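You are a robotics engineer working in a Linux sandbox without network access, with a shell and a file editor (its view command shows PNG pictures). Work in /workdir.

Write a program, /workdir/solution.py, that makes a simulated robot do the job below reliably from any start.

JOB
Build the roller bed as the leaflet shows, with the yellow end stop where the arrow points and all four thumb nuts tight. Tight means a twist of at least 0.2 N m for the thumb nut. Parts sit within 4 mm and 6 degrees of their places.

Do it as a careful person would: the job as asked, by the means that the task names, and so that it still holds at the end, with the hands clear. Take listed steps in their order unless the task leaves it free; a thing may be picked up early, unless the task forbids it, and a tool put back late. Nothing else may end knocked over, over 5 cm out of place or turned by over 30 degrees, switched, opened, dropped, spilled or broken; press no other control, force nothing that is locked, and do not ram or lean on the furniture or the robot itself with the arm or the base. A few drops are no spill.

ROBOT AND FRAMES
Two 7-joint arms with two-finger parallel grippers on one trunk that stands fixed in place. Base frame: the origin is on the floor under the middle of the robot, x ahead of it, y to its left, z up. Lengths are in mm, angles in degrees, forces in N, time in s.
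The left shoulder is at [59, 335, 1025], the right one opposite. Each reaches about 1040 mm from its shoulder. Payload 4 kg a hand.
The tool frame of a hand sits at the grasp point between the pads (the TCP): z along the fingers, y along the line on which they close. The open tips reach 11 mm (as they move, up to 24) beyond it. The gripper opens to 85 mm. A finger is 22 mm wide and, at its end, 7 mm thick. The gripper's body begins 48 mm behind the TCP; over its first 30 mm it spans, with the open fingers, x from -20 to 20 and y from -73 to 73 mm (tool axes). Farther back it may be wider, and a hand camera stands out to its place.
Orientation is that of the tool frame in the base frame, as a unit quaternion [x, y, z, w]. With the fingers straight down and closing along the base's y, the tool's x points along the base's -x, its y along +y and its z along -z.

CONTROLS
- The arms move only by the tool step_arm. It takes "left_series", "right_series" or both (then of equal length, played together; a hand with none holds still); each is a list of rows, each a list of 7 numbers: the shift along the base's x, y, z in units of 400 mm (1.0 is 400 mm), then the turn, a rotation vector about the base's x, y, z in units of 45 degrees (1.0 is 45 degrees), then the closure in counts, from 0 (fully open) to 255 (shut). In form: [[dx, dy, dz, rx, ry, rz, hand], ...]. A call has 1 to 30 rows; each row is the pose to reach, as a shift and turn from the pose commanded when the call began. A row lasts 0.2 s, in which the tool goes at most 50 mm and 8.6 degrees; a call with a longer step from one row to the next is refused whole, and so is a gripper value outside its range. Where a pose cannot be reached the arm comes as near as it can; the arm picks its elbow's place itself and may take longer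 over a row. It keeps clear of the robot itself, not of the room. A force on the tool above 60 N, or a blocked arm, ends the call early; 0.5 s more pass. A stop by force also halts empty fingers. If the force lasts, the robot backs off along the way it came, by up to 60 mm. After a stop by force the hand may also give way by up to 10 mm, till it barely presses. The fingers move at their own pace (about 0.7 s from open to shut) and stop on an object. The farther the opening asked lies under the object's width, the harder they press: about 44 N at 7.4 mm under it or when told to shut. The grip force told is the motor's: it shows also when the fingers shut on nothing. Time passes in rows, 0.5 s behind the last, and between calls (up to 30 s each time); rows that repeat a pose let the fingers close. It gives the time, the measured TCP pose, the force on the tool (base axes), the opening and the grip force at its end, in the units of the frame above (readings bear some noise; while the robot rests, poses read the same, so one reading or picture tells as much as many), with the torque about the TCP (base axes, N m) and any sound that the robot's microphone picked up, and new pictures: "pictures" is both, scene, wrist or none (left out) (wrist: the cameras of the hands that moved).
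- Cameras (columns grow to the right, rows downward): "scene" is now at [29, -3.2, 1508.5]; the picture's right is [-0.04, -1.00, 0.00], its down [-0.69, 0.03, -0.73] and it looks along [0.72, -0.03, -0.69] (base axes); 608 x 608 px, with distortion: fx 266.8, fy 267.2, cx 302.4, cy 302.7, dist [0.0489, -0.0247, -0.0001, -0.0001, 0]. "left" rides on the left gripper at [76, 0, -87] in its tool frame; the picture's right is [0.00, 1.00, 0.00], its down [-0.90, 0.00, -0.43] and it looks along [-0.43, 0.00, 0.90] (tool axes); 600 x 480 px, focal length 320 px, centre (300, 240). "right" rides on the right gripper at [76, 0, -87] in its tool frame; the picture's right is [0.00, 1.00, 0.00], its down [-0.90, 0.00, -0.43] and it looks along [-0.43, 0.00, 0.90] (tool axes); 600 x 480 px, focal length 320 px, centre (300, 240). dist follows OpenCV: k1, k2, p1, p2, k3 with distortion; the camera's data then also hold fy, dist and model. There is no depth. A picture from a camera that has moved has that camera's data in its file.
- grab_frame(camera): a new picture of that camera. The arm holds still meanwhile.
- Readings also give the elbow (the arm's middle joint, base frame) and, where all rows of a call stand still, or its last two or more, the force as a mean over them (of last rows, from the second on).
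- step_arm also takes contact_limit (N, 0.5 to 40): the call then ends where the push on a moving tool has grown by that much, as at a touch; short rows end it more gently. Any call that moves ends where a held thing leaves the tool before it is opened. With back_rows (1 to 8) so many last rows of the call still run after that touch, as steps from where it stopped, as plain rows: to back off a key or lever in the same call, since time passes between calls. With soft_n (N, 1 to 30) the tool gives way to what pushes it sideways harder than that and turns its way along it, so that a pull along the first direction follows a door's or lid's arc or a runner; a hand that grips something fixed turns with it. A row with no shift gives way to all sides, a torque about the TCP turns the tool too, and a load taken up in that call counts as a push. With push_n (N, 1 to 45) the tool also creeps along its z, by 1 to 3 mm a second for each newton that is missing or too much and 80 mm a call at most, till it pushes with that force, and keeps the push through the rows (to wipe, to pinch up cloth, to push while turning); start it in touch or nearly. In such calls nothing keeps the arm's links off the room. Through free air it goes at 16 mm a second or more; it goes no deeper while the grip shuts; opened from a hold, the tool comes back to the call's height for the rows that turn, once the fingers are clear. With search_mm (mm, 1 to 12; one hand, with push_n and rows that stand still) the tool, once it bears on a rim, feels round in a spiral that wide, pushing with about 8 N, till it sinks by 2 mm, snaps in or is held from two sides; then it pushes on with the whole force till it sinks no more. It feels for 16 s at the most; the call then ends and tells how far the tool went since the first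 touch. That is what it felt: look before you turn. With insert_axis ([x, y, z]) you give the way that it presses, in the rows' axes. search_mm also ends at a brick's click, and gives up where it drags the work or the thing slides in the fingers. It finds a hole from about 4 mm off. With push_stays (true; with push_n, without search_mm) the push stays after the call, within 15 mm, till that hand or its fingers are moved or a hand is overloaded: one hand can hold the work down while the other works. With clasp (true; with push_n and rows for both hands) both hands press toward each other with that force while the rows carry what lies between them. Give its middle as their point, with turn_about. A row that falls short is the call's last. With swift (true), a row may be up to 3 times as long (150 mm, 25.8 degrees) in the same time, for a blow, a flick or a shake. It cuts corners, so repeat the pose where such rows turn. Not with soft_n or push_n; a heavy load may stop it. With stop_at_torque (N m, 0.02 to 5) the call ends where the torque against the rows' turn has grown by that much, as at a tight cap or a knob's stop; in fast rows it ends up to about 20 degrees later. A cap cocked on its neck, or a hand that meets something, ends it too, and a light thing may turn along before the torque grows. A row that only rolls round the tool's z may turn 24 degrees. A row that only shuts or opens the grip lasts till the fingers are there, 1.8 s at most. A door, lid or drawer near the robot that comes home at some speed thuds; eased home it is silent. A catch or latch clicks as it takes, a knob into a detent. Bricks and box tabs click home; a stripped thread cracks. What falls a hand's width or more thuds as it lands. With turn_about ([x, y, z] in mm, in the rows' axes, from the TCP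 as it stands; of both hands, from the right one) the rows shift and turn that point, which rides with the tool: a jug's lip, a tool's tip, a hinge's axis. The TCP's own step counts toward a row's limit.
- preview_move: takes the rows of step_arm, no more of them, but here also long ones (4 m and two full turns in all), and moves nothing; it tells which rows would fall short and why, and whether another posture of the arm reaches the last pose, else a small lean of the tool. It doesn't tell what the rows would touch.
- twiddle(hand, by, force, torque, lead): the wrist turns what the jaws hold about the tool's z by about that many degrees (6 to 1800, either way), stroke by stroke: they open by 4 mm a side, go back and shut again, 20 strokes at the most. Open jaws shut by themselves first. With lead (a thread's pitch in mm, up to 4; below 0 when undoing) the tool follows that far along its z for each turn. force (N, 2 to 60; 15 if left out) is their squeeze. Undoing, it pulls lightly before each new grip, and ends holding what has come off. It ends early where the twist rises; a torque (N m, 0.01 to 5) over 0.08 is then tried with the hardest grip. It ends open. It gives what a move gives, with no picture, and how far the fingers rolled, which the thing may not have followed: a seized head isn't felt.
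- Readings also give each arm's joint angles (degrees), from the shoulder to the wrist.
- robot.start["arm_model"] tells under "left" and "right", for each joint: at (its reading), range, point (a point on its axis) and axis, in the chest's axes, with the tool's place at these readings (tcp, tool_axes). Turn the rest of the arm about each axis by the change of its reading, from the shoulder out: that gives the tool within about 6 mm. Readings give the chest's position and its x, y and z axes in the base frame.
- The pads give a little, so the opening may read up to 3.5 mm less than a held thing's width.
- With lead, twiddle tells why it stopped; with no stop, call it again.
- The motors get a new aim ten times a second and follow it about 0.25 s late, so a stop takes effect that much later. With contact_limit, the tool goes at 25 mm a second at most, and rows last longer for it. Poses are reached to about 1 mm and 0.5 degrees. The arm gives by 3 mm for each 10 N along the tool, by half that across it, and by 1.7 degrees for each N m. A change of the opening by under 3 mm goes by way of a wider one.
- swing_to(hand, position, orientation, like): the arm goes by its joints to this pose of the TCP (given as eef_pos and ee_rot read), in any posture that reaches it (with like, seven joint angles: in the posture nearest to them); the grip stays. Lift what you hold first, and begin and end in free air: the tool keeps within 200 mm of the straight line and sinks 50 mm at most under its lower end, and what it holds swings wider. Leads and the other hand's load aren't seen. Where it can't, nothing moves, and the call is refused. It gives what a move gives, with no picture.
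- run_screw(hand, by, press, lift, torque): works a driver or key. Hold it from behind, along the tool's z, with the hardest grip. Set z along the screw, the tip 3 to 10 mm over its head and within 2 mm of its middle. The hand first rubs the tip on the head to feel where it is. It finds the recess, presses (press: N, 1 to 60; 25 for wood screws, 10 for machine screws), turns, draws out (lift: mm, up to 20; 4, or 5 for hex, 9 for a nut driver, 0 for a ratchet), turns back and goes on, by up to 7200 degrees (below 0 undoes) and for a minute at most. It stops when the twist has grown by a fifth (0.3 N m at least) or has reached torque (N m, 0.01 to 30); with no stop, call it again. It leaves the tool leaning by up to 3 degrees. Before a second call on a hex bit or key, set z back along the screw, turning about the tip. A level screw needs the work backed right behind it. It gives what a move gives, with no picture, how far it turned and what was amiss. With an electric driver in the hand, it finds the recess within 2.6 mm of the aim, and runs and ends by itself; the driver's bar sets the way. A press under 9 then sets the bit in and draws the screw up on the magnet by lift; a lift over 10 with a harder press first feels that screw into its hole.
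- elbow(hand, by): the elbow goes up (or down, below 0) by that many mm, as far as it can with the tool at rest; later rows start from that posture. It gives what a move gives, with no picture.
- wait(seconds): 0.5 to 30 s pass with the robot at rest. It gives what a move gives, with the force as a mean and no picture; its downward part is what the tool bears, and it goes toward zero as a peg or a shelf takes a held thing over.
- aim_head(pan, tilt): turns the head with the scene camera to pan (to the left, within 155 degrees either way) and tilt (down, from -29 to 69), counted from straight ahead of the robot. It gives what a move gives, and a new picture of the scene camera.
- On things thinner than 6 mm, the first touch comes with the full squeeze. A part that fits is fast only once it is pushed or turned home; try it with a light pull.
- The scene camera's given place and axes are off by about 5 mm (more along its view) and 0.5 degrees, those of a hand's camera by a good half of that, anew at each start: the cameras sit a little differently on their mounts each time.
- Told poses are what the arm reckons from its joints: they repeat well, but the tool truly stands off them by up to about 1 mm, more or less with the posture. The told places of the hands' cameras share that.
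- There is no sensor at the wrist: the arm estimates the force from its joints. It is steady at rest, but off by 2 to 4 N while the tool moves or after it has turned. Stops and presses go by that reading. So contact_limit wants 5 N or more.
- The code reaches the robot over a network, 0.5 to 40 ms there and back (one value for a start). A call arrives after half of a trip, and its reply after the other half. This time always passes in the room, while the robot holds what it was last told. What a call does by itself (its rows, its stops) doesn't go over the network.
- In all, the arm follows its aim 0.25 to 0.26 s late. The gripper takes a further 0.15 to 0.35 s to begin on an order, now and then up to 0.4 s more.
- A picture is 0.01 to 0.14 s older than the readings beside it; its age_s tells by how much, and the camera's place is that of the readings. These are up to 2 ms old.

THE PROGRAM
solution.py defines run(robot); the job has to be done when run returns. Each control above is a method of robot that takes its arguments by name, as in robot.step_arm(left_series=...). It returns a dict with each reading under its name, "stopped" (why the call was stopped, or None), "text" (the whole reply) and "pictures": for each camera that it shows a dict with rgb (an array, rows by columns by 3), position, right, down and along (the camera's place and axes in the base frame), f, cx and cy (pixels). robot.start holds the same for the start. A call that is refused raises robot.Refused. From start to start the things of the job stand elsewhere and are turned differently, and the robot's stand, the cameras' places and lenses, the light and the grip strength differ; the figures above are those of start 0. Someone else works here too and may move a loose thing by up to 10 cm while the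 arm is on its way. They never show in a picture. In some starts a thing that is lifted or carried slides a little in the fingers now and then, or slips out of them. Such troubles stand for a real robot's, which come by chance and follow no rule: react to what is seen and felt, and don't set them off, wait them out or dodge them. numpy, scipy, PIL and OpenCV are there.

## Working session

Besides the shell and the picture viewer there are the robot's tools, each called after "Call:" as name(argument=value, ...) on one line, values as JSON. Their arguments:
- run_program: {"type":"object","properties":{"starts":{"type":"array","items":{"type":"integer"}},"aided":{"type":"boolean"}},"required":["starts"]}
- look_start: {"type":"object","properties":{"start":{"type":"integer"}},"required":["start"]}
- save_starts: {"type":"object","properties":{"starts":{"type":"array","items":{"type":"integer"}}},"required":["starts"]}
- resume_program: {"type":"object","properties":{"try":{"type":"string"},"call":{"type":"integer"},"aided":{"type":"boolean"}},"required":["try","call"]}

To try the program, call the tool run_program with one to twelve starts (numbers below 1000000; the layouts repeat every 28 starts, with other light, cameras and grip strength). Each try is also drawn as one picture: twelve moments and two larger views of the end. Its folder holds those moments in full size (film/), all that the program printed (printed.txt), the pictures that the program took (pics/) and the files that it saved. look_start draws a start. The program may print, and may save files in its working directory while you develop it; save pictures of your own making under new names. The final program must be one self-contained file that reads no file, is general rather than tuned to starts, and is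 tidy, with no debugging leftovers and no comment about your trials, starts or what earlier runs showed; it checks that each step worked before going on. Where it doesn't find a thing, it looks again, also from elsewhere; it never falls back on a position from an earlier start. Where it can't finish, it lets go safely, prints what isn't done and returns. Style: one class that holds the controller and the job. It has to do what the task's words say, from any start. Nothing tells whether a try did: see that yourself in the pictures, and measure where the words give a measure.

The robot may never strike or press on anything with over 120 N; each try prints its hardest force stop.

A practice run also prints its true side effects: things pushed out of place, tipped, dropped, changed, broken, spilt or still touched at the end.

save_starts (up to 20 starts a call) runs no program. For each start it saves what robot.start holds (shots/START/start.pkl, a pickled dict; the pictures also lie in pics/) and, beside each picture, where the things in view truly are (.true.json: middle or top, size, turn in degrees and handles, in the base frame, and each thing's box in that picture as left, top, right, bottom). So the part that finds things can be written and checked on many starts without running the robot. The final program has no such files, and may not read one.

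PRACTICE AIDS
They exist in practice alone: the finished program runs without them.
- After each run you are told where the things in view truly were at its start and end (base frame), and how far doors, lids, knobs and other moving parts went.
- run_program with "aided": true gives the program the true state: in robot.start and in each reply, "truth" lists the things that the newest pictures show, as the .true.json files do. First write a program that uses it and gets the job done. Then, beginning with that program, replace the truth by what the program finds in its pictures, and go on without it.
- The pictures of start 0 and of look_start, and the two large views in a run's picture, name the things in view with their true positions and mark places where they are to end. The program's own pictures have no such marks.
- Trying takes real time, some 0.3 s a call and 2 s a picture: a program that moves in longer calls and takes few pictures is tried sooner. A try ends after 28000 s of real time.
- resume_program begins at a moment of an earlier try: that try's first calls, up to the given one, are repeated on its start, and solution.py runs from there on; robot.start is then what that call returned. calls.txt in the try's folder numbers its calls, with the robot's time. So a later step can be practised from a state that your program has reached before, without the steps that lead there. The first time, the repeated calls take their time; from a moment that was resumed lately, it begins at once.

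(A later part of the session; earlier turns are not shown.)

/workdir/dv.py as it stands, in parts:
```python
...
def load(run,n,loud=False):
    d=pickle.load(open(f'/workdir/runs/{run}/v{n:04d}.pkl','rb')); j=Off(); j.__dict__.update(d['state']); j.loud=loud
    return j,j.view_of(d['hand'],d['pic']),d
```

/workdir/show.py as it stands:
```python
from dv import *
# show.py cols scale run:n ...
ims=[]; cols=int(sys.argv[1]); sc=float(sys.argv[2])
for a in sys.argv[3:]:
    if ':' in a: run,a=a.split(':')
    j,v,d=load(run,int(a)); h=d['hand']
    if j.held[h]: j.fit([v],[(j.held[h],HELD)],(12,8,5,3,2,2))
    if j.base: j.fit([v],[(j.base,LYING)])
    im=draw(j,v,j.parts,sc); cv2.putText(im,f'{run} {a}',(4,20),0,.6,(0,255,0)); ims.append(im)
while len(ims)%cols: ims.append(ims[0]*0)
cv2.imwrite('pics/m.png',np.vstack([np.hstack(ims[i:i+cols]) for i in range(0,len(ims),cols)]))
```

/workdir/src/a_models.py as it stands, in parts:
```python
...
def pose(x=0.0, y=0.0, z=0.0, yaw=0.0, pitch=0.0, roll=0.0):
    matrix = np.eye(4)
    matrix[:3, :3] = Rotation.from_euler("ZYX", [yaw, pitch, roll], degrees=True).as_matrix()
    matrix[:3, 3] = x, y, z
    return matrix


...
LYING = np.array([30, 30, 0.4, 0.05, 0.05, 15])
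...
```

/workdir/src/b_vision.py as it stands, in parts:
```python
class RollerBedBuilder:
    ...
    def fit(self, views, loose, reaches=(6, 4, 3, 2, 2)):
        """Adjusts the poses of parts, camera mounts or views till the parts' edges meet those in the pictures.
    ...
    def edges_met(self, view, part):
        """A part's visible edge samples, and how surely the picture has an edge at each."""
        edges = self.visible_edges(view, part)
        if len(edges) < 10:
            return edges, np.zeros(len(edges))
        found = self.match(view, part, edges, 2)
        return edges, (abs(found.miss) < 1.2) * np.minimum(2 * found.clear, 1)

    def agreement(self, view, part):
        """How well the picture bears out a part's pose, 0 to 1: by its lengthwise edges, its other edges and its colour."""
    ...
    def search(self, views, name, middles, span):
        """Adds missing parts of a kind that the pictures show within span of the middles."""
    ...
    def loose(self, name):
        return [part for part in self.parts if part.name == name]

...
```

Call:
run_program(starts=[1,3,4,5], aided=true)

```text
start 1: the program ran to its end; ended at 740 s after 428 calls; force stops 0; side effects: none; picture: runs/020_start1/film.png
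truly, at the start (base frame, mm): roller bed base middle [705.0, -26.0, 769.0], turned -93.0 degrees; notched rail middle [673.0, 178.0, 754.0], turned 1.0 degrees; keeper strip middle [722.0, 242.0, 751.0], turned 1.0 degrees; notched rail middle [708.0, -244.0, 754.0], turned 2.0 degrees; keeper strip middle [686.0, -292.0, 751.0], turned -2.0 degrees; roller middle [559.0, 405.0, 759.0], turned -90.0 degrees; roller middle [619.0, 404.0, 759.0], turned -90.0 degrees; roller middle [679.0, 404.0, 759.0], turned -90.0 degrees; roller middle [561.0, -470.0, 759.0], turned -65.0 degrees; roller middle [615.0, -445.0, 759.0], turned -65.0 degrees; roller middle [670.0, -419.0, 759.0], turned -65.0 degrees; end stop middle [554.0, -48.0, 756.0], turned -88.0 degrees; thumb nut middle [660.0, 294.0, 749.0], turned 10.0 degrees; thumb nut middle [744.0, 290.0, 749.0], turned 0.0 degrees; thumb nut middle [782.0, -355.0, 749.0], turned 5.0 degrees; thumb nut middle [881.0, -376.0, 749.0], turned -27.0 degrees
truly, at the end (base frame, mm): roller bed base middle [672.0, -27.0, 769.0], turned -97.0 degrees; notched rail middle [598.0, -18.0, 766.0], turned -97.0 degrees; keeper strip middle [746.0, -35.0, 791.0], turned -97.0 degrees; notched rail middle [746.0, -35.0, 766.0], turned 83.0 degrees; keeper strip middle [598.0, -19.0, 791.0], turned 83.0 degrees; roller middle [674.0, -3.0, 775.0], turned -7.0 degrees; roller middle [680.0, 45.0, 775.0], turned -7.0 degrees; roller middle [685.0, 92.0, 775.0], turned -7.0 degrees; roller middle [669.0, -50.0, 775.0], turned 174.0 degrees; roller middle [664.0, -98.0, 775.0], turned 174.0 degrees; roller middle [658.0, -145.0, 775.0], turned 174.0 degrees; end stop middle [656.0, -171.0, 800.0], turned -7.0 degrees; thumb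 nut middle [614.0, 126.0, 794.0], turned -19.0 degrees; thumb nut middle [744.0, 290.0, 749.0], turned 0.0 degrees; thumb nut middle [782.0, -355.0, 749.0], turned 5.0 degrees; thumb nut middle [881.0, -376.0, 749.0], turned -27.0 degrees
288 the keeper isn't where it was
ODD keeper strip [682.0, 257.0, 751.0] 2.0 0 [740.0, 762.0]
421 the base isn't where it was
ODD roller bed base [672.0, -27.0, 769.0] -97.0 0 [740.0, 797.0]
ODD notched rail [598.0, -18.0, 766.0] -97.0 0 [752.0, 780.0]
ODD keeper strip [746.0, -35.0, 791.0] -97.0 0 [780.0, 802.0]
ODD notched rail [746.0, -35.0, 766.0] 83.0 0 [752.0, 780.0]
ODD keeper strip [598.0, -19.0, 791.0] 83.0 0 [780.0, 802.0]
ODD roller [674.0, -3.0, 775.0] -7.0 4 [760.0, 789.0]
ODD roller [680.0, 45.0, 775.0] -7.0 4 [760.0, 789.0]
ODD roller [685.0, 92.0, 775.0] -7.0 4 [760.0, 789.0]
ODD roller [669.0, -50.0, 775.0] 174.0 4 [760.0, 789.0]
ODD roller [664.0, -98.0, 775.0] 174.0 4 [760.0, 789.0]
ODD roller [658.0, -145.0, 775.0] 174.0 4 [760.0, 789.0]
ODD end stop [656.0, -171.0, 800.0] -7.0 0 [784.0, 816.0]
ODD thumb nut [614.0, 126.0, 794.0] -19.0 0 [785.0, 803.0]

start 3: the program ran to its end; ended at 89 s after 47 calls; force stops 0; side effects: none; picture: runs/020_start3/film.png
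truly, at the start (base frame, mm): roller bed base middle [690.0, -32.0, 769.0], turned -94.0 degrees; notched rail middle [777.0, 189.0, 754.0], turned -3.0 degrees; keeper strip middle [778.0, 239.0, 751.0], turned -2.0 degrees; notched rail middle [689.0, -235.0, 754.0], turned 0.0 degrees; keeper strip middle [703.0, -284.0, 751.0], turned 1.0 degrees; roller middle [556.0, 401.0, 759.0], turned -102.0 degrees; roller middle [614.0, 388.0, 759.0], turned -102.0 degrees; roller middle [673.0, 375.0, 759.0], turned -102.0 degrees; roller middle [555.0, -462.0, 759.0], turned -78.0 degrees; roller middle [614.0, -449.0, 759.0], turned -78.0 degrees; roller middle [672.0, -436.0, 759.0], turned -78.0 degrees; end stop middle [540.0, -41.0, 756.0], turned -103.0 degrees; thumb nut middle [779.0, 293.0, 749.0], turned 22.0 degrees; thumb nut middle [866.0, 291.0, 749.0], turned 14.0 degrees; thumb nut middle [834.0, -364.0, 749.0], turned -8.0 degrees; thumb nut middle [756.0, -356.0, 749.0], turned 4.0 degrees
truly, at the end (base frame, mm): roller bed base middle [690.0, -32.0, 769.0], turned -94.0 degrees; notched rail middle [614.0, -27.0, 766.0], turned -94.0 degrees; keeper strip middle [778.0, 239.0, 751.0], turned -2.0 degrees; notched rail middle [689.0, -235.0, 754.0], turned 0.0 degrees; keeper strip middle [703.0, -284.0, 751.0], turned 1.0 degrees; roller middle [556.0, 401.0, 759.0], turned -102.0 degrees; roller middle [614.0, 388.0, 759.0], turned -102.0 degrees; roller middle [673.0, 375.0, 759.0], turned -102.0 degrees; roller middle [555.0, -462.0, 759.0], turned -78.0 degrees; roller middle [614.0, -449.0, 759.0], turned -78.0 degrees; roller middle [672.0, -436.0, 759.0], turned -78.0 degrees; end stop middle [690.0, -42.0, 783.0], turned -27.0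 degrees; thumb nut middle [834.0, -364.0, 749.0], turned -8.0 degrees; thumb nut middle [756.0, -356.0, 749.0], turned 4.0 degrees; roller rest middle [614.0, -449.0, 745.0], turned -78.0 degrees; roller bed leaflet middle [990.0, -143.0, 873.0], turned -89.0 degrees
45 the left hand didn't get where it was sent
^^^^^^^^^^^^^^^^^^^^^^^^^^^^^^^^^
  File "solution.py", line 642, in travel
    self.glide(hand, step)
    ~~~~~~~~~~^^^^^^^^^^^^
  File "solution.py", line 618, in glide
    raise RuntimeError(f"the {hand} hand didn't get where it was sent")
RuntimeError: the left hand didn't get where it was sent

start 4: the program ran to its end; ended at 276 s after 179 calls; force stops 0; side effects: none; picture: runs/020_start4/film.png
truly, at the start (base frame, mm): roller bed base middle [716.0, -19.0, 769.0], turned -89.0 degrees; notched rail middle [722.0, 181.0, 754.0], turned 3.0 degrees; keeper strip middle [754.0, 239.0, 751.0], turned -4.0 degrees; notched rail middle [717.0, -228.0, 754.0], turned 1.0 degrees; keeper strip middle [692.0, -293.0, 751.0], turned 2.0 degrees; roller middle [573.0, 387.0, 759.0], turned -73.0 degrees; roller middle [630.0, 405.0, 759.0], turned -73.0 degrees; roller middle [687.0, 423.0, 759.0], turned -73.0 degrees; roller middle [565.0, -436.0, 759.0], turned -104.0 degrees; roller middle [624.0, -450.0, 759.0], turned -104.0 degrees; roller middle [682.0, -464.0, 759.0], turned -104.0 degrees; end stop middle [553.0, 45.0, 756.0], turned -89.0 degrees; thumb nut middle [762.0, 299.0, 749.0], turned -15.0 degrees; thumb nut middle [832.0, 310.0, 749.0], turned 28.0 degrees; thumb nut middle [848.0, -352.0, 749.0], turned 16.0 degrees; roller rest middle [624.0, -450.0, 745.0], turned -104.0 degrees
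truly, at the end (base frame, mm): roller bed base middle [660.0, -16.0, 769.0], turned -91.0 degrees; notched rail middle [585.0, -15.0, 766.0], turned -91.0 degrees; keeper strip middle [754.0, 239.0, 751.0], turned -4.0 degrees; notched rail middle [736.0, -16.0, 766.0], turned 89.0 degrees; keeper strip middle [692.0, -293.0, 751.0], turned 2.0 degrees; roller middle [662.0, 8.0, 775.0], turned 0.0 degrees; roller middle [661.0, 57.0, 775.0], turned -1.0 degrees; roller middle [687.0, 423.0, 759.0], turned -73.0 degrees; roller middle [662.0, -39.0, 775.0], turned 179.0 degrees; roller middle [661.0, -87.0, 775.0], turned 179.0 degrees; roller middle [682.0, -464.0, 759.0], turned -104.0 degrees; end stop middle [722.0, 193.0, 756.0], turned 3.0 degrees; thumb nut middle [762.0, 299.0, 749.0], turned -15.0 degrees; thumb nut middle [832.0, 310.0, 749.0], turned 28.0 degrees; thumb nut middle [848.0, -352.0, 749.0], turned 16.0 degrees; thumb nut middle [753.0, -418.0, 749.0], turned 5.0 degrees
166 the roller isn't where it was
ODD roller [682.0, -464.0, 759.0] -104.0 0 [745.0, 772.0]
174 the roller isn't where it was
ODD roller [682.0, -464.0, 759.0] -104.0 0 [745.0, 772.0]

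start 5: the program ran to its end; ended at 49 s after 20 calls; force stops 0; side effects: none; picture: runs/020_start5/film.png
truly, at the start (base frame, mm): roller bed base middle [703.0, -18.0, 769.0], turned -83.0 degrees; notched rail middle [739.0, 194.0, 754.0], turned 2.0 degrees; keeper strip middle [700.0, 237.0, 751.0], turned 0.0 degrees; notched rail middle [673.0, -248.0, 754.0], turned 0.0 degrees; keeper strip middle [700.0, -287.0, 751.0], turned 0.0 degrees; roller middle [570.0, 407.0, 759.0], turned -104.0 degrees; roller middle [628.0, 392.0, 759.0], turned -104.0 degrees; roller middle [686.0, 378.0, 759.0], turned -104.0 degrees; roller middle [578.0, -395.0, 759.0], turned -109.0 degrees; roller middle [635.0, -415.0, 759.0], turned -109.0 degrees; roller middle [691.0, -435.0, 759.0], turned -109.0 degrees; end stop middle [527.0, -41.0, 756.0], turned -88.0 degrees; thumb nut middle [819.0, 319.0, 749.0], turned 23.0 degrees; thumb nut middle [765.0, 391.0, 749.0], turned 1.0 degrees; thumb nut middle [812.0, -341.0, 749.0], turned -16.0 degrees; roller rest middle [635.0, -415.0, 745.0], turned -109.0 degrees
truly, at the end (base frame, mm): roller bed base middle [703.0, -18.0, 769.0], turned -83.0 degrees; notched rail middle [740.0, 191.0, 754.0], turned 0.0 degrees; keeper strip middle [700.0, 237.0, 751.0], turned 0.0 degrees; notched rail middle [673.0, -248.0, 754.0], turned 0.0 degrees; keeper strip middle [700.0, -287.0, 751.0], turned 0.0 degrees; roller middle [570.0, 407.0, 759.0], turned -104.0 degrees; roller middle [628.0, 392.0, 759.0], turned -104.0 degrees; roller middle [686.0, 378.0, 759.0], turned -104.0 degrees; roller middle [578.0, -395.0, 759.0], turned -109.0 degrees; roller middle [635.0, -415.0, 759.0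], turned -109.0 degrees; roller middle [691.0, -435.0, 759.0], turned -109.0 degrees; end stop middle [527.0, -41.0, 756.0], turned -88.0 degrees; thumb nut middle [819.0, 319.0, 749.0], turned 23.0 degrees; thumb nut middle [765.0, 391.0, 749.0], turned 1.0 degrees; thumb nut middle [812.0, -341.0, 749.0], turned -16.0 degrees; thumb nut middle [762.0, -443.0, 749.0], turned -13.0 degrees
19 the rail slipped out of the fingers
step)
    ~~~~~~~~~~^^^^^^^^^^^^
  File "solution.py", line 612, in glide
    raise RuntimeError(f"the {hand} hand was stopped: {self.reading['stopped']}")
RuntimeError: the left hand was stopped: stopped in row 2 (left hand): the held thing left the tool; the commanded pose is now the measured one
```

```bash
cd /workdir; echo "--- 3"; awk '$1>=42 && $1<=47' runs/020_start3/log.txt | cut -c1-260; echo "--- 5"; awk '$1>=17 && $1<=21' runs/020_start5/log.txt | cut -c1-300; echo "--- 4"; W=150 ./lg 020_start4 160 174 'plan|measure roller|SETB'; echo "--- 1"; awk '$1>=362 && $1<=421' runs/020_start1/log.txt | sed -E 's/ J\[[^]]*\]//g; s/  */ /g; s/\[ /[/g' | cut -c1-170; python3 show.py 2 1 020_start4:166 174
```

```text
--- 3
42 t81 move | l [ 540.   -40.9  776.2 -102.4   -0. ] e[-0.6  0.2 -0.5  0.2 -0.2 -0.1] F[-0.1, 0.6, 0.4] T[-0.29, 0.01, 0.2] w19.5 J[29, 57, -18, 68, 18, 57, 53]
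43 t82 grip | l [ 540.   -40.9  776.2 -102.4   -0. ] e[-0.5  0.2 -0.3  0.2 -0.2 -0.1] F[0.1, 0.9, -0.1] T[-0.31, 0.07, 0.18] w4.0 J[29, 57, -18, 68, 18, 57, 53]
44 t83 move | l [ 540.   -40.9  841.4 -102.4   -0. ] e[-0.  -0.7  0.4  0.2 -0.2 -0.1] F[-0.7, -0.7, -0.8] T[0.0, -0.03, 0.01] w4.0 J[29, 52, -19, 65, 16, 65, 54]
45 t86 move | l [726.5 -40.9 841.4  -2.5   0. ] e[-41.5   0.6  -0.3 -21.7  -0.4  -0. ] F[0.7, 0.5, 1.3] T[-0.25, 0.44, 0.18] w4.0 J[30, 79, -2, 2, 2, 98, -6]
45 t86 SETBACK the left hand didn't get where it was sent
45 t86 CHECKPOINT setback
45 t86 STILL HELD
46 t88 grip | l [685.  -40.3 841.1 -24.1  -0.4] e[ 0.2  0.1 -0.1  0.2 -0.  -0.1] F[1.3, 0.8, 1.8] T[-0.26, 0.53, 0.17] w60.1 J[30, 79, -2, 2, 2, 98, -7]
47 t89 move | l [685.  -40.3 900.  -24.1  -0.4] e[ -1.6   1.  -40.1   0.2  -0.3   0.1] F[1.0, 0.7, 1.7] T[-0.13, 0.48, 0.23] w60.1 J[31, 78, -1, 2, 2, 99, -7]
--- 5
17 t45 move | l [734.9 192.6 773.3   1.8 -15. ] e[-0.1 -0.  -0.3 -0.   0.1  0.1] F[0.5, -0.5, 0.0] T[0.04, -0.02, 0.16] w36.5 J[16, 57, 6, 68, -2, 40, -14]
18 t47 grip | l [734.9 192.6 773.3   1.8 -15. ] e[-0.1  0.1 -0.2 -0.   0.1  0.1] F[0.9, -0.9, -0.1] T[0.13, -0.15, 0.03] w20.0 J[16, 57, 6, 68, -2, 40, -14]
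19 t48 move | l [734.9 192.6 841.9   1.8 -15. ] e[ 0.1 -0.1  1.  -0.   0.1  0.1] F[0.4, 0.3, 0.3] T[-0.04, 0.15, -0.03] w0.0 J[16, 52, 6, 65, -2, 48, -14]
19 t48 SETBACK the rail slipped out of the fingers
19 t48 CHECKPOINT setback
20 t48 move | l [734.9 192.6 900.    1.8 -15. ] e[ -3.2   0.9 -60.2  -0.1   0.4   0.2] F[-1.0, 0.6, -5.2] T[-0.14, -0.28, -0.17] w0.0 J[16, 52, 6, 66, -2, 48, -14] STOP stopped in row 2 (left hand): the held thing left the tool; the commanded pose is now the measured one
--- 4
160 t256 measure roller 0.92 0 [-0.34 0. -0.64 0. 0.71 -0.09]
164 t260 measure roller 0.81 0 [0.43 0.33 -1.1 0. 0.92 -0.1 ]
164 t260 plan roller right 17 0 [680. -463. 775. 75. -0. 180.] [660. -135. 791. -0. -0. 180.]
166 t264 measure roller 0.5 0 [0. 0. 0. 0. -0. 0.]
166 t264 SETBACK the roller isn't where it was
169 t267 measure roller 0.83 0 [-0.13 0.34 -0.07 0. 0. 0.23]
169 t267 measure roller 0.5 0 [-0. 0. 0. 0. 0. -0.]
171 t267 plan roller right 17 0 [680. -462. 775. 74. -0. 180.] [659. -135. 791. -1. -0. 180.]
174 t273 measure roller 0.5 0 [0. 0. 0. -0. -0. -0.]
174 t273 SETBACK the roller isn't where it was
--- 1
362 t596 move | l [585.3 126.1 822.6 84. 0. ] e[0.5 0.1 -0.3 -0.1 0.2 -0. ] F[2.2, -2.4, -0.2] T[0.29, 0.39, -0.17] w35.3
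363 t599 move | l [585.3 126.1 822.2 -84. 0. ] e[0.1 0. 0.1 -0.4 -0. 0.3] F[1.5, -1.4, 1.3] T[-0.01, 0.53, -0.14] w24.8
364 t602 move | l [585.3 126.1 822.2 84. 0. ] e[0.6 -0.4 0.4 0.1 0.3 -0.2] F[0.8, 0.3, 1.5] T[-0.11, 0.14, -0.13] w32.7
365 t605 move | l [585.3 126.1 821.7 -84. 0. ] e[0.1 0. -0.3 -0.1 0.3 0.3] F[-1.5, 0.0, 1.7] T[-0.22, 0.03, -0.12] w26.4
366 t609 move | l [585.3 126.1 821.7 84. 0. ] e[-1.1 0.6 -1.9 -0.2 0.2 -0.1] F[0.8, -1.1, 2.8] T[0.08, 0.14, -0.17] w32.7
367 t612 move | l [585.3 126.1 821.2 -84. 0. ] e[-0.2 -0.4 -0.5 -0.1 0.3 0.2] F[3.7, -1.5, 1.1] T[-0.01, 0.19, -0.15] w26.7
368 t616 move | l [585.3 126.1 821.2 84. 0. ] e[0.6 0.3 0.2 -0.2 0.3 -0. ] F[0.6, 0.5, -0.4] T[-0.14, 0.1, -0.17] w33.3
369 t619 move | l [585.3 126.1 820.8 -84. 0. ] e[0.1 0. 0.4 -0. -0.1 0.1] F[-1.7, -1.8, 2.1] T[-0.18, -0.01, -0.09] w24.8
370 t622 move | l [585.3 126.1 820.8 84. 0. ] e[0.3 0.4 -0.3 0.4 0.2 -0.1] F[0.0, -1.4, 2.0] T[0.2, -0.02, -0.13] w32.7
371 t626 move | l [585.3 126.1 820.3 -84. 0. ] e[-0.1 0.3 -0. -0.3 0.1 0.4] F[-2.1, -2.0, 1.7] T[0.09, -0.13, -0.23] w26.4
372 t629 move | l [585.3 126.1 820.3 84. 0. ] e[0.1 -0.1 -0.2 0.1 0.1 -0.1] F[-0.9, -0.4, 0.0] T[-0.04, -0.09, -0.14] w32.7
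373 t632 move | l [585.3 126.1 819.8 -84. 0. ] e[2.3 3.1 0.1 0.2 0.6 0.4] F[3.5, 3.7, 2.2] T[-0.15, -0.06, -0.1] w24.8
374 t636 move | l [585.3 126.1 819.8 84. 0. ] e[0.7 0.4 -0.1 -0.3 -0. -0.2] F[3.3, 0.3, 0.1] T[-0.36, -0.13, -0.14] w33.3
375 t640 move | l [585.3 126.1 819.4 -84. 0. ] e[3.4 5.9 -0.8 0.3 0.8 0.7] F[7.3, 5.3, 3.2] T[0.0, -0.19, -0.11] w24.8
376 t643 move | l [585.3 126.1 819.4 84. 0. ] e[-4.2 -16.5 1.5 -1.3 1.9 -0.2] F[-4.3, -18.7, 2.9] T[-0.27, 0.38, -0.56] w33.3
377 t646 move | l [585.3 126.1 818.9 -84. 0. ] e[6.7 8.4 -0.7 0.7 0.7 0.9] F[13.0, 8.1, -0.5] T[-0.1, 0.07, -0.16] w24.8
378 t650 move | l [585.3 126.1 818.9 84. 0. ] e[-5. -14.9 1. -1. 1.6 -0.1] F[-8.1, -15.5, 0.5] T[-0.36, -0.08, -0.29] w33.3
379 t652 move | l [585.3 126.1 818.4 -84. 0. ] e[2.6 18.2 -4.5 1.9 1.9 0.2] F[4.6, 17.6, -2.8] T[0.07, 0.27, 0.02] w24.4
380 t656 move | l [585.3 126.1 818.4 84. 0. ] e[-6.4 -17.9 0.4 -1.3 1.8 -0.4] F[-5.7, -18.8, 3.2] T[-0.29, 0.4, -0.44] w33.7
381 t660 move | l [585.3 126.1 818. -84. 0. ] e[0.6 20.6 -3.7 1.9 2. 0.1] F[-1.5, 24.6, 2.6] T[0.17, -0.08, 0.12] w24.1
382 t662 move | l [585.3 126.1 818. 84. 0. ] e[-5.9 -17.1 0.6 -1.3 1.8 0. ] F[-7.9, -17.7, 1.6] T[-0.32, 0.23, -0.41] w33.3
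383 t666 move | l [585.3 126.1 817.5 -84. 0. ] e[-1.4 21.8 -3.5 1.8 2.4 -0.1] F[-7.5, 25.8, 7.0] T[0.47, -0.15, 0.17] w22.8
384 t669 move | l [585.3 126.1 817.5 84. 0. ] e[-6.7 -16.3 -0.1 -1.3 1.6 0.1] F[-10.0, -16.9, 1.2] T[-0.18, -0.13, -0.41] w32.7
385 t672 move | l [585.3 126.1 817. -84. 0. ] e[-2.5 22.1 -2.1 1.7 2.3 -0. ] F[-6.0, 28.9, 8.6] T[-0.02, 0.27, 0.26] w23.1
386 t675 move | l [585.3 126.1 817. 84. 0. ] e[-7.2 -14.8 -0.8 -1.1 1.6 0.3] F[-7.0, -14.0, -1.5] T[-0.3, 0.59, -0.41] w33.3
387 t678 move | l [585.3 126.1 816.6 -84. 0. ] e[-4.4 20.7 -1.9 1.8 2.3 -0.2] F[-11.1, 26.2, 10.7] T[0.36, -0.13, 0.19] w22.4
388 t681 move | l [585.3 126.1 816.6 84. 0. ] e[-6.7 -14.9 -1.6 -1. 1.3 0.2] F[-7.9, -15.8, -0.9] T[-0.24, 0.11, -0.27] w33.3
389 t684 move | l [585.3 126.1 816.1 -84. 0. ] e[-3.9 19.7 -2.5 1.4 2.1 -0.3] F[-11.6, 24.2, 9.4] T[0.6, 0.03, 0.16] w22.4
390 t686 move | l [585.3 126.1 816.1 84. 0. ] e[-7. 21.5 -3.2 -166.3 2.5 -0.5] F[-2.0, 0.4, 2.1] T[0.19, -0.03, -0.14] w32.7
391 t691 move | l [585.3 126.1 815.6 -84. 0. ] e[-1.2 -0.8 1.9 198.9 2.7 -0.8] F[0.7, -0.1, 9.9] T[0.57, 0.34, -0.55] w25.7
392 t696 move | l [585.3 126.1 815.6 84. 0. ] e[-2.2 0.5 -1.2 -160.4 2.3 -0.6] F[-2.1, 0.0, 2.1] T[-0.06, 0.34, -0.23] w36.0
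393 t702 move | l [585.3 126.1 815.2 -84. 0. ] e[-0.7 0.1 1.5 -16.3 2.5 -0.3] F[1.2, 2.1, 5.0] T[-0.39, 0.55, -0.18] w26.1 STOP stopped in row 3 (left hand): the held thi
394 t705 move | l [585.3 126.1 815.2 84. 0. ] e[-4.4 -13.9 0.4 -1.9 1.6 0.3] F[-10.5, -14.0, 0.5] T[-0.35, -0.2, -0.51] w32.3
395 t707 grip | l [585.3 126.1 815.2 84. 0. ] e[1.9 -0.4 0.8 -0.3 0.4 0.2] F[0.0, -0.2, 0.4] T[-0.08, 0.05, -0.18] w0.0
396 t708 move | l [585.3 126.1 815.2 78. 0. ] e[2.9 -0.8 0.4 -0.3 0.4 0.3] F[-1.4, -0.2, 0.0] T[-0.11, -0.13, -0.11] w0.0
397 t709 move | l [585.3 126.1 815.2 72. 0. ] e[2.6 -0.5 0.6 -0.6 0.3 0.4] F[-0.8, -1.6, 0.9] T[0.09, -0.07, -0.17] w0.0
398 t710 move | l [585.3 126.1 815.2 66. 0. ] e[2.3 -0.1 0. -0.7 0.3 0.4] F[-0.2, 0.0, 0.5] T[-0.19, 0.1, -0.19] w0.0
399 t711 move | l [585.3 126.1 815.2 60. 0. ] e[2. -0.2 1.5 -0.7 0.3 0.3] F[-0.6, -1.4, 1.6] T[0.04, -0.12, -0.18] w0.0
400 t712 move | l [585.3 126.1 815.2 54. 0. ] e[2.3 -0.2 0.5 -0.4 0.3 0.3] F[0.3, -0.6, -1.5] T[-0.04, 0.11, -0.26] w0.0
401 t712 move | l [585.3 126.1 815.2 48. 0. ] e[1.9 -0.3 0.2 -0.6 0.3 0.4] F[0.3, 2.0, -0.6] T[-0.47, 0.05, -0.21] w0.0
402 t713 move | l [585.3 126.1 815.2 42. 0. ] e[2.8 -0.6 1. -0.5 0.3 0.4] F[0.9, -0.5, 0.5] T[-0.15, 0.17, -0.17] w0.0
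403 t714 move | l [585.3 126.1 815.2 36. 0. ] e[2.7 -0.4 0.9 -0.3 0.3 0.5] F[0.3, 0.4, 1.2] T[-0.21, 0.13, -0.25] w0.0
404 t715 move | l [585.3 126.1 815.2 30. 0. ] e[2.2 -0.9 0.7 -0.7 0.4 0.4] F[-0.7, -0.1, 1.7] T[-0.18, 0.07, -0.19] w0.0
405 t716 move | l [585.3 126.1 815.2 24. 0. ] e[2.2 0. 0.3 -0.6 0.5 0.2] F[0.7, -0.6, 0.7] T[-0.19, 0.19, -0.13] w0.0
406 t717 move | l [585.3 126.1 815.2 18. 0. ] e[2. -0.1 0. -0.3 0.5 0.2] F[0.4, 1.9, 0.9] T[-0.53, 0.15, -0.16] w0.0
407 t718 move | l [585.3 126.1 815.2 12. 0. ] e[2.4 -0.6 0.5 -0.6 0.4 0.2] F[-0.6, 1.6, 0.6] T[-0.36, -0.02, -0.13] w0.0
408 t719 move | l [585.3 126.1 815.2 6. 0. ] e[1.9 -0.3 0.6 -0.6 -0. 0.2] F[-0.5, -2.0, -0.2] T[0.13, -0.02, -0.1] w0.0
409 t720 move | l [585.3 126.1 815.2 0. 0. ] e[2.8 -0.3 0.2 -0.3 0.1 0.2] F[0.1, 0.6, 1.1] T[-0.31, 0.16, -0.11] w0.0
410 t721 move | l [585.3 126.1 815.2 -6. 0. ] e[2.5 -0.2 0.6 -0.7 0.2 0.3] F[1.1, -1.0, -2.1] T[-0.11, 0.25, -0.24] w0.0
411 t722 move | l [585.3 126.1 815.2 -12. 0. ] e[2.1 -0.4 0.6 -0.6 0.2 0.3] F[0.6, -0.8, 1.4] T[-0.16, 0.17, -0.15] w0.0
412 t723 move | l [585.3 126.1 815.2 -18. 0. ] e[1.9 -0.6 0.1 -0.4 0.3 0.3] F[1.2, 1.4, 0.1] T[-0.45, 0.28, -0.15] w0.0
413 t724 move | l [585.3 126.1 815.2 -24. 0. ] e[1.6 -0.7 0.3 -0.3 0.3 0.3] F[-0.7, -0.7, 0.7] T[-0.14, 0.0, -0.2] w0.0
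414 t725 move | l [585.3 126.1 815.2 -30. 0. ] e[2.7 -0.7 0.9 -0.6 0.3 0.3] F[-1.0, -0.4, 1.1] T[-0.21, -0.07, -0.23] w0.0
415 t726 move | l [585.3 126.1 815.2 -36. 0. ] e[2.5 -0.5 0.7 -0.4 0.3 0.3] F[1.0, -0.1, 2.3] T[-0.13, 0.16, -0.32] w0.0
415 t726 twists [0. -0.25 -0.31 -0.33 -0.32 -0.4 -0.35 -0.31 -0.39 -0.33 -0.27 -0.3 -0.27 -0.24 -0.25 -0.38 -0.29 -0.29 -0.34 -0.37 -0.46] 26.6
416 t727 grip | l [585.3 126.1 815.2 -36. 0. ] e[0. 0.3 -0.3 -0.4 0.5 0.2] F[-1.7, 0.3, -0.1] T[-0.04, 0.35, -0.24] w32.7
417 t728 move | l [585.3 126.1 866. -36. 0. ] e[2.4 -0.5 1.3 -0.4 0.2 0.3] F[-0.2, 0.4, 1.4] T[-0.24, 0.02, -0.11] w32.7
418 t729 move | l [585.3 126.1 866. -36. 0. ] e[-0.3 0. -0.8 -0.4 -0. -0.1] F[0.7, -2.1, 0.7] T[0.16, 0.1, -0.18] w32.7
419 t733 move | l [585.3 126.1 866. 84. 0. ] e[-0.8 -0.4 -0.9 -0.3 0.1 -0.2] F[-0.2, 1.2, 1.4] T[-0.24, 0.0, -0.2] w32.7
420 t734 move | l [585.3 126.1 850.2 84. 0. ] e[-0.7 0.3 -1.3 -0.3 0.2 -0.2] F[1.2, -0.6, 2.0] T[-0.11, 0.22, -0.16] w32.7
421 t734 base 356 [0.29 0.21] [0.3 0.11 -0.22 -0. -0.01 0.05]
421 t734 SETBACK the base isn't where it was
421 t734 CHECKPOINT setback
```

View /workdir/pics/m.png

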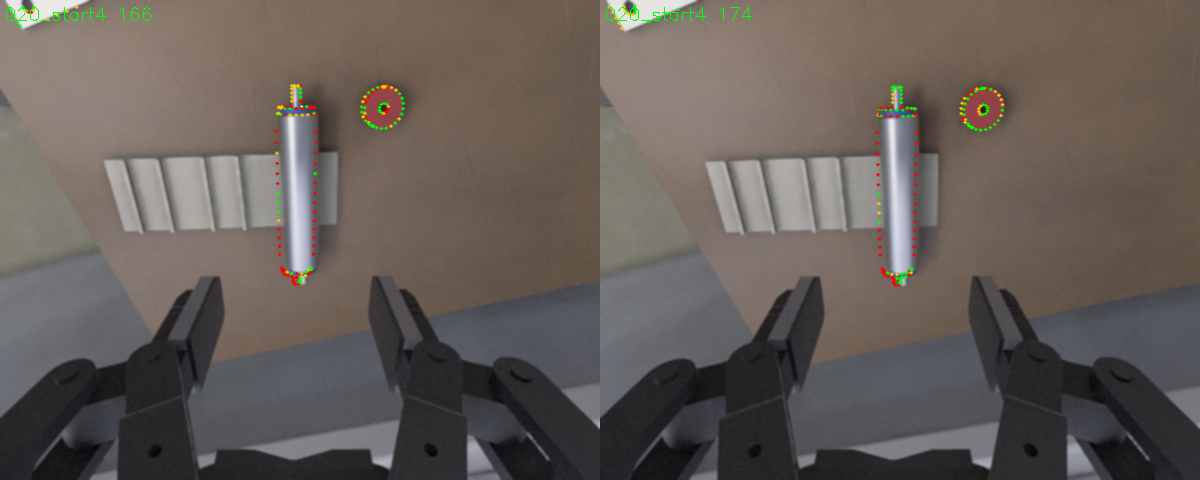

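```bash
cd /workdir && W=170 ./lg 020_start1 345 362; grep -n "twist\|stroke" runs/017_start28/solution.py 2>/dev/null | tail -5; ls runs/017_start28 | head; grep -h "TRUTH" runs/01[567]_start28/log.txt | cut -c1-90 | awk 'NR%3==1' | head -24; echo; for s in 1 3 4; do W=130 ./lg 020_start$s 0 345 'misfit' | cut -d' ' -f1,4-9 | tr '\n' ';' | cut -c1-2500; echo; done
```

```text
345 t574 move | l [660.9 294. 858.8 -0. -0. ] e[0.2 0.3 0.3 -0.3 0.1 0. ] F[0.2, 1.3, -0.6] w26.4
346 t575 move | l [650. 294. 858.8 -2.2 -0. ] e[0.3 -0.2 -0.3 -0.1 0.2 0. ] F[2.7, 2.1, -1.5] w26.4
347 t576 move | l [650. 126. 858.8 -2.2 -0. ] e[0.5 -0.2 0. -0.1 0.2 0. ] F[0.4, 2.8, -0.4] w26.4
348 t578 move | l [586.1 126. 858.8 -2.2 -0. ] e[0.1 -0. -0.3 -0.1 0.2 0. ] F[0.5, 1.8, -2.3] w26.4
349 t578 measure nut 0.94 0 [-0.6 0.23 0.72 -0.02 0.46 0. ]
349 t578 base 271 [0.77 0.72] [0.57 -0.21 0.6 -0.01 0.01 0.02]
349 t578 misfit [-0.17 0.54 36.51 -0.16 0.63 36.81] [0.5, 1.8, -2.3]
350 t579 move | l [586.2 125.1 830.4 -2.2 -0.5] e[-0.3 0.3 0.4 -0.1 0.1 -0. ] F[-0.1, -0.1, -1.8] w26.4
351 t579 measure nut 0.94 0 [-0.18 0.02 -0.27 -0.01 0.02 -0. ]
351 t579 base 201 [0.8 0.72] [-0.05 0.3 1.1 -0.01 0.01 0.06]
351 t579 misfit [-0.22 -0.1 8.11 -0.22 0.01 8.16] [-0.1, -0.1, -1.8]
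352 t580 move | l [586.5 125.1 826.2 -2.1 -0.5] e[-0.1 0.3 -0.1 -0.2 0.1 -0. ] F[2.4, 0.7, -0.4] w26.4
353 t586 move | l [586.5 125.1 821.7 -2.1 -0.5] e[-0.7 0.5 -0.3 -0.2 0.3 0.3] F[-0.6, 3.1, -0.9] w26.4
354 t586 measure nut 0.94 0 [0.06 0.03 0.13 -0.01 0.09 -0. ]
354 t586 base 188 [0.64 0.67] [0.18 -0.57 1.07 -0. 0.01 0.07]
354 t586 misfit [0.24 0.68 -0.8 0.24 0.84 -0.6 ] [-0.6, 3.1, -0.9]
355 t587 grip | l [586.5 125.1 821.7 -2.1 -0.5] e[0.2 -0.5 -0.2 -0.2 0.2 -0.1] F[-1.2, 0.2, -0.6] w34.3
356 t588 move | l [586.5 125.1 861.7 -2.1 -0.5] e[0.3 0. 0.3 -0.2 0.1 -0.1] F[-0.1, 1.6, -2.2] w34.3
357 t590 move | l [586.5 125.1 911.7 -2.1 -0.5] e[0.4 0.1 0.3 -0.2 0.1 -0.1] F[-1.0, 1.2, 0.2] w60.4
358 t590 base 373 [0.79 0.68] [0.27 0.1 0.97 0.02 0.01 -0.08]
358 t590 measure nut 0.92 0 [0.18 0.65 -0.48 -0. 0.32 0. ]
358 t590 seated [0.18 0.65 -0.56 0.18 0.65 -0.41]
359 t593 move | l [585.7 125.6 866.9 84. 0. ] e[-0.1 0.3 -0.1 -0. 0.2 -0. ] F[-1.1, 1.6, -0.1] w35.3
360 t594 move | l [585.7 125.6 857. 84. 0. ] e[0.4 -0.2 -0.5 -0.1 0.2 -0. ] F[-0.8, 2.0, -1.4] w35.3
361 t594 base 383 [0.81 0.68] [0.05 0.02 0.02 -0. 0.01 0.14]
361 t594 measure nut 0.93 0 [-0.42 0.45 0.64 0. -0. -0. ]
361 t594 gap 7.11 0.0
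362 t596 move | l [585.3 126.1 822.6 84. 0. ] e[0.5 0.1 -0.3 -0.1 0.2 -0. ] F[2.2, -2.4, -0.2] w35.3
c0327.pkl
calls.txt
film
film.png
log.txt
pics
printed.txt
solution.py
v0273.pkl
v0275.pkl
281 t401 TRUTH [576.0, -166.0, 812.0] -3.0 1 [803.0, 821.0]
293 t414 TRUTH [577.0, -166.0, 803.0] -2.0 0 [794.0, 812.0]
307 t470 TRUTH [576.0, -166.0, 802.0] -3.0 0 [793.0, 811.0]
329 t506 TRUTH [576.0, -166.0, 800.0] 7.0 0 [791.0, 809.0]
287 t427 TRUTH [577.0, -166.0, 803.0] -3.0 0 [794.0, 812.0]
301 t456 TRUTH [577.0, -166.0, 802.0] 119.0 0 [793.0, 811.0]
323 t474 TRUTH [577.0, -166.0, 802.0] 53.0 0 [793.0, 811.0]
284 t419 TRUTH [577.0, -166.0, 803.0] -4.0 0 [794.0, 812.0]
317 t510 TRUTH [577.0, -166.0, 797.0] 6.0 0 [788.0, 806.0]
327 t532 TRUTH [577.0, -166.0, 797.0] -29.0 0 [788.0, 806.0]
340 t542 TRUTH [577.0, -166.0, 797.0] -42.0 0 [788.0, 806.0]
352 t551 TRUTH [577.0, -166.0, 797.0] -57.0 0 [788.0, 806.0]
364 t560 TRUTH [577.0, -166.0, 797.0] -61.0 0 [788.0, 806.0]

23 [0.77 -1.07 56.35 0.77 -0.01 56.5;25 [0.97 -0.76 49.51 0.97 0.29 49.69];28 [0.72 0.41 36.38 0.72 0.47 35.12];31 [0.68 0.6 28.8 0.68 0.87 28.24];34 [0.74 0.59 28.87 0.74 1. 28.04];37 [0.72 0.62 28.71 0.72 0.99 28.32];40 [0.79 0.11 28.94 0.79 0.69 27.69];43 [1.26 -0.35 50.43 1.26 0.59 48.85];46 [0.63 -0.97 36.46 0.64 -0.34 35.66];49 [0.69 0.36 28.68 0.69 0.61 28.14];52 [0.68 0.58 28.54 0.68 1.03 28.19];55 [0.66 0.56 28.67 0.67 1.06 28.25];58 [0.64 -0.08 28.26 0.64 0.24 28.58];61 [1.04 -0.42 49.82 1.04 0.03 49.5;64 [0.58 -0.14 35.97 0.58 0.48 35.54];67 [0.68 0.48 28.48 0.68 0.93 28.52];70 [0.69 0.55 28.39 0.69 0.96 28.84];73 [0.69 0.45 28.15 0.7 1.11 28.86];76 [0.69 -0.8 28.28 0.69 -0.4 28.58];79 [1.08 -0.27 49.37 1.08 0.17 49.77];82 [0.66 -0.09 36.44 0.66 0.45 36.07];85 [0.8 0.67 28.79 0.8 1.05 28.19];88 [0.76 0.55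 28.66 0.76 1.02 27.98];91 [0.49 0.13 22.48 0.49 0.56 23.12];93 [0.68 0.61 0.71 0.68 0.81 -0.07];135 [-0.24 -1.03 57.88 -0.24 -0.37 58.57];137 [-0.78 0.41 49.59 -0.78 1.13 50.59];140 [0.15 -0.6 36.74 0.16 0.65 37.37];143 [-0.62 -1.79 23.77 -0.59 2.64 22.77];145 [0.52 1.13 -0.06 0.53 0.27 1.03];160 [-2.84 -0.41 49.33 -2.84 0.77 49.6;162 [0.6 -0.4 21.71 0.6 -0.48 22.12];164 [0.08 -0.32 0.64 0.09 -0.07 2.49];179 [-0.47 0.62 48.78 -0.47 -0.28 49.47];181 [-0.27 -0.13 21.65 -0.26 0.48 22.28];183 [-0.53 -0.6 1.3 -0.53 0.43 1.57];198 [-0.83 0.15 49.81 -0.83 0.52 49.12];200 [0.38 -0.61 22.91 0.38 -0.27 22.76];202 [0.1 -0.39 0.13 0.11 -0.09 2.43];217 [-1.04 0.04 49.32 -1.03 -0.67 49.87];219 [-1.01 -0.32 21.93 -1.01 0.23 21.75];221 [-0.44 -0.38 1.36 -0.44 0.84 1.36];236 [-0.62 0.52 50.04 -0.61 1.31 50.48];238 [0.97 -0.62 22.61 0.97 0.43 23.11];240 [0.11 -0.4 0.51 0.12 0.37 2.47];255 [-2.37 -1.01 49.5 -2.37 -0.77 49.56];257 [-0.34 -0.22 22.1 -0.34 -0.07 21.5;259 [-0.78 -0.23 0.99 -0.78 0.07 1.39];274 [0.04 0.49 26.72 0.04 0.11 25.13];276 [-0.05 0.87 22.81 -0.04 -0.02 20.5;279 [-0.28 1.27 9.03 -0.28 0.06 9.18];281 [0.03 1.32 0.13 0.04 -0.07 1.77];304 [0.81 -0.62 35.18 0.81 -0.38 34.15];306 [-0.27 0.55 23.13 -0.24 0.75 19.29];309 [14.36 0.53 8.23 14.41 -0.24 3.12];311 [14.33 1. -0.72 14.38 -1.2 4.53];327 [0.18 -1.49 33.57 0.21 -0.13 30.86];329 [0.62 -0.24 17.16 0.62 -0.37 17.37];332 [0.17 -0.03 7.36 0.17 -0.76 8.43];334 [0.94 -0.89 -0.26 0.94 -1.12 -0.11];

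23 [0.02 0.33 56.79 0.02 -0.01 56.41];25 [0.03 -0.68 49.74 0.03 -0.82 49.23];28 [0.22 -0.83 36.45 0.22 -0.44 35.66];31 [-0.17 -0.49 24.04 -0.17 -0.37 23.22];33 [0.32 -0.34 0.76 0.32 -0.58 -0.08];

23 [0.4 0.93 57.18 0.4 -0.17 56.85];25 [-0.44 -0.05 50.1 -0.44 -1.1 50.16];28 [-0.09 -0.14 36.58 -0.09 -0.61 36.27];31 [0.44 -0.45 23.36 0.44 -0.47 23.01];33 [-0.02 -0.49 0.32 -0.02 -0.47 1.16];74 [-0.05 -0.21 56.45 -0.04 0.02 57.75];76 [1.05 -1.09 50.81 1.05 -1.5 48.75];79 [0.75 -0.66 36.39 0.75 -0.34 35.84];82 [0.64 -0.68 24.19 0.65 0.34 22.16];84 [0.33 -0.01 0.26 0.33 0.25 2.27];99 [0.77 0.74 49.25 0.77 0.3 48.57];101 [0.06 0.4 22.04 0.06 -0.05 21.04];103 [-0.07 0.58 0.38 -0.07 0.22 0.91];118 [-0.19 0.9 50.33 -0.18 -0.23 49.72];120 [0.68 0.2 22.89 0.69 0.39 22.01];122 [1.17 -0.26 0.98 1.18 0.2 1.76];137 [1.34 -0.04 49.8 1.34 0.75 49.38];139 [0.04 0.13 22.85 0.05 0.77 21.96];141 [0.07 -0.02 1.14 0.07 0.81 1.;156 [-0.75 0.54 48.37 -0.73 -0.14 50.51];158 [0.8 0.39 24.18 0.84 -0.1 20.61];160 [0.48 0.48 0.3 0.49 0.4 1.97];
```

```bash
cd /workdir && W=150 ./lg 020_start1 304 311 'measure|misfit|move'; W=170 ./lg 020_start4 50 66 'move|grip' | tail -7; cat > t14.py <<'E'
from dv import *
import glob
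j,v,d=load('020_start4',166,True)
r=min(j.loose('roller'),key=lambda p:norm(p.pose[:2,3]-[680,-463]))
j.fit([v],[(r,LYING)],(5,4,3,2,2)); e,m=j.edges_met(v,r); L_=abs(e[:,3])>.8
print(j.agreement(v,r),m[L_].mean(),L_.sum(),m[~L_].mean(),(~L_).sum(),r.pose[:3,3],v.grain)
import re,collections
S=collections.defaultdict(list)
for f in glob.glob('runs/0[12][290]_*/log.txt'):
    for l in open(f):
        m=re.search(r'measure (\w+) ([\d.]+)',l)
        if m: S[m[1]].append(float(m[2]))
for k in S: print(k,len(S[k]),np.percentile(S[k],[2,5,10,25,50,90]))
E
python3 t14.py; python3 show.py 2 1.3 020_start1:306 309
```

```text
304 t516 measure keeper 0.8 0 [1.11 0.1 -1.42 0.15 -0.18 0.03]
304 t516 misfit [0.81 -0.62 35.18 0.81 -0.38 34.15] [-1.5, 0.3, -2.5]
305 t518 move | l [729. -41.9 835.8 -92.1 -24.8] e[0.6 0.5 0.6 -0.1 -0.1 0.2] F[-0.5, 0.7, -1.2] w4.0
306 t518 measure keeper 0.82 0 [-0.41 0.07 -0.73 0.09 -0.56 -0.03]
306 t518 misfit [-0.27 0.55 23.13 -0.24 0.75 19.29] [-0.5, 0.7, -1.2]
307 t520 move | l [729. -42.6 832.8 -92.1 -24.3] e[-0.1 0.3 0.4 -0. -0.2 0.1] F[-0.4, 0.2, -0.9] w4.0
308 t526 move | l [729. -42.6 823.3 -92.1 -24.3] e[0.1 -0.1 0.2 0.1 0. -0.1] F[-0.2, -0.2, -1.0] w4.0
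309 t526 measure keeper 0.74 104 [13.48 0.18 -2.78 -0.02 -0.82 0.12]
309 t526 misfit [14.36 0.53 8.23 14.41 -0.24 3.12] [-0.2, -0.2, -1.0]
310 t528 move | l [728.7 -44. 817.5 -92.1 -23.4] e[0.4 0.5 0.7 0.1 -0.1 -0. ] F[0.6, 1.9, -1.2] w4.0
311 t528 measure keeper 0.8 0 [-0.02 -0.3 1.51 -0.01 1.13 0.12]
311 t528 misfit [14.33 1. -0.72 14.38 -1.2 4.53] [0.6, 1.9, -1.2]
58 t106 move | r [641.2 -23.6 784.9 90.7 -15. ] e[-0. 0. -0. -0.1 0.1 0.1] F[1.8, 1.4, -0.3] w36.3
59 t107 grip | r [641.2 -23.6 784.9 90.7 -15. ] e[-0. 0. -0. -0.1 0.1 0.1] F[1.6, 0.7, -0.8] w19.9
60 t111 move | r [568.4 -11.9 784.9 90.3 -15. ] e[15.6 -6. 5.3 -0.4 0.3 -1.9] F[20.6, -2.0, -1.3] w19.9
61 t113 move | r [585.4 -18.1 784.9 89.4 -15. ] e[-0.2 0. 0.4 -0. 0.1 0.2] F[2.1, 2.0, -3.2] w19.9
62 t114 grip | r [585.4 -18.1 784.9 89.4 -15. ] e[-0.2 0. 0.4 -0. 0.1 0.2] F[2.2, 1.5, -2.1] w35.7
63 t115 move | r [585.4 -18.1 874.9 89.4 -15. ] e[-0.5 -0.4 -0. -0.1 0. -0.1] F[3.9, 0.9, -2.7] w35.7
65 t118 move | r [711.3 -227.6 903.3 1. -25. ] e[0.2 -0.1 0.5 0. -0.1 0. ] F[4.8, 2.2, -0.6] w59.6
0.4700544889750397 0.4319504 40 0.5327645 62 [ 680.24 -462.33  758.73] 0.0042334795
rail 229 [0.38 0.7  0.83 0.87 0.91 0.95]
base 362 [0.48 0.67 0.75 0.82 0.88 0.96]
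stop 81 [0.   0.   0.   0.93 0.95 0.98]
roller 343 [0.   0.   0.3  0.76 0.82 0.9 ]
keeper 114 [0.   0.   0.   0.77 0.89 0.96]
nut 141 [0.   0.   0.   0.   0.9  0.96]
```

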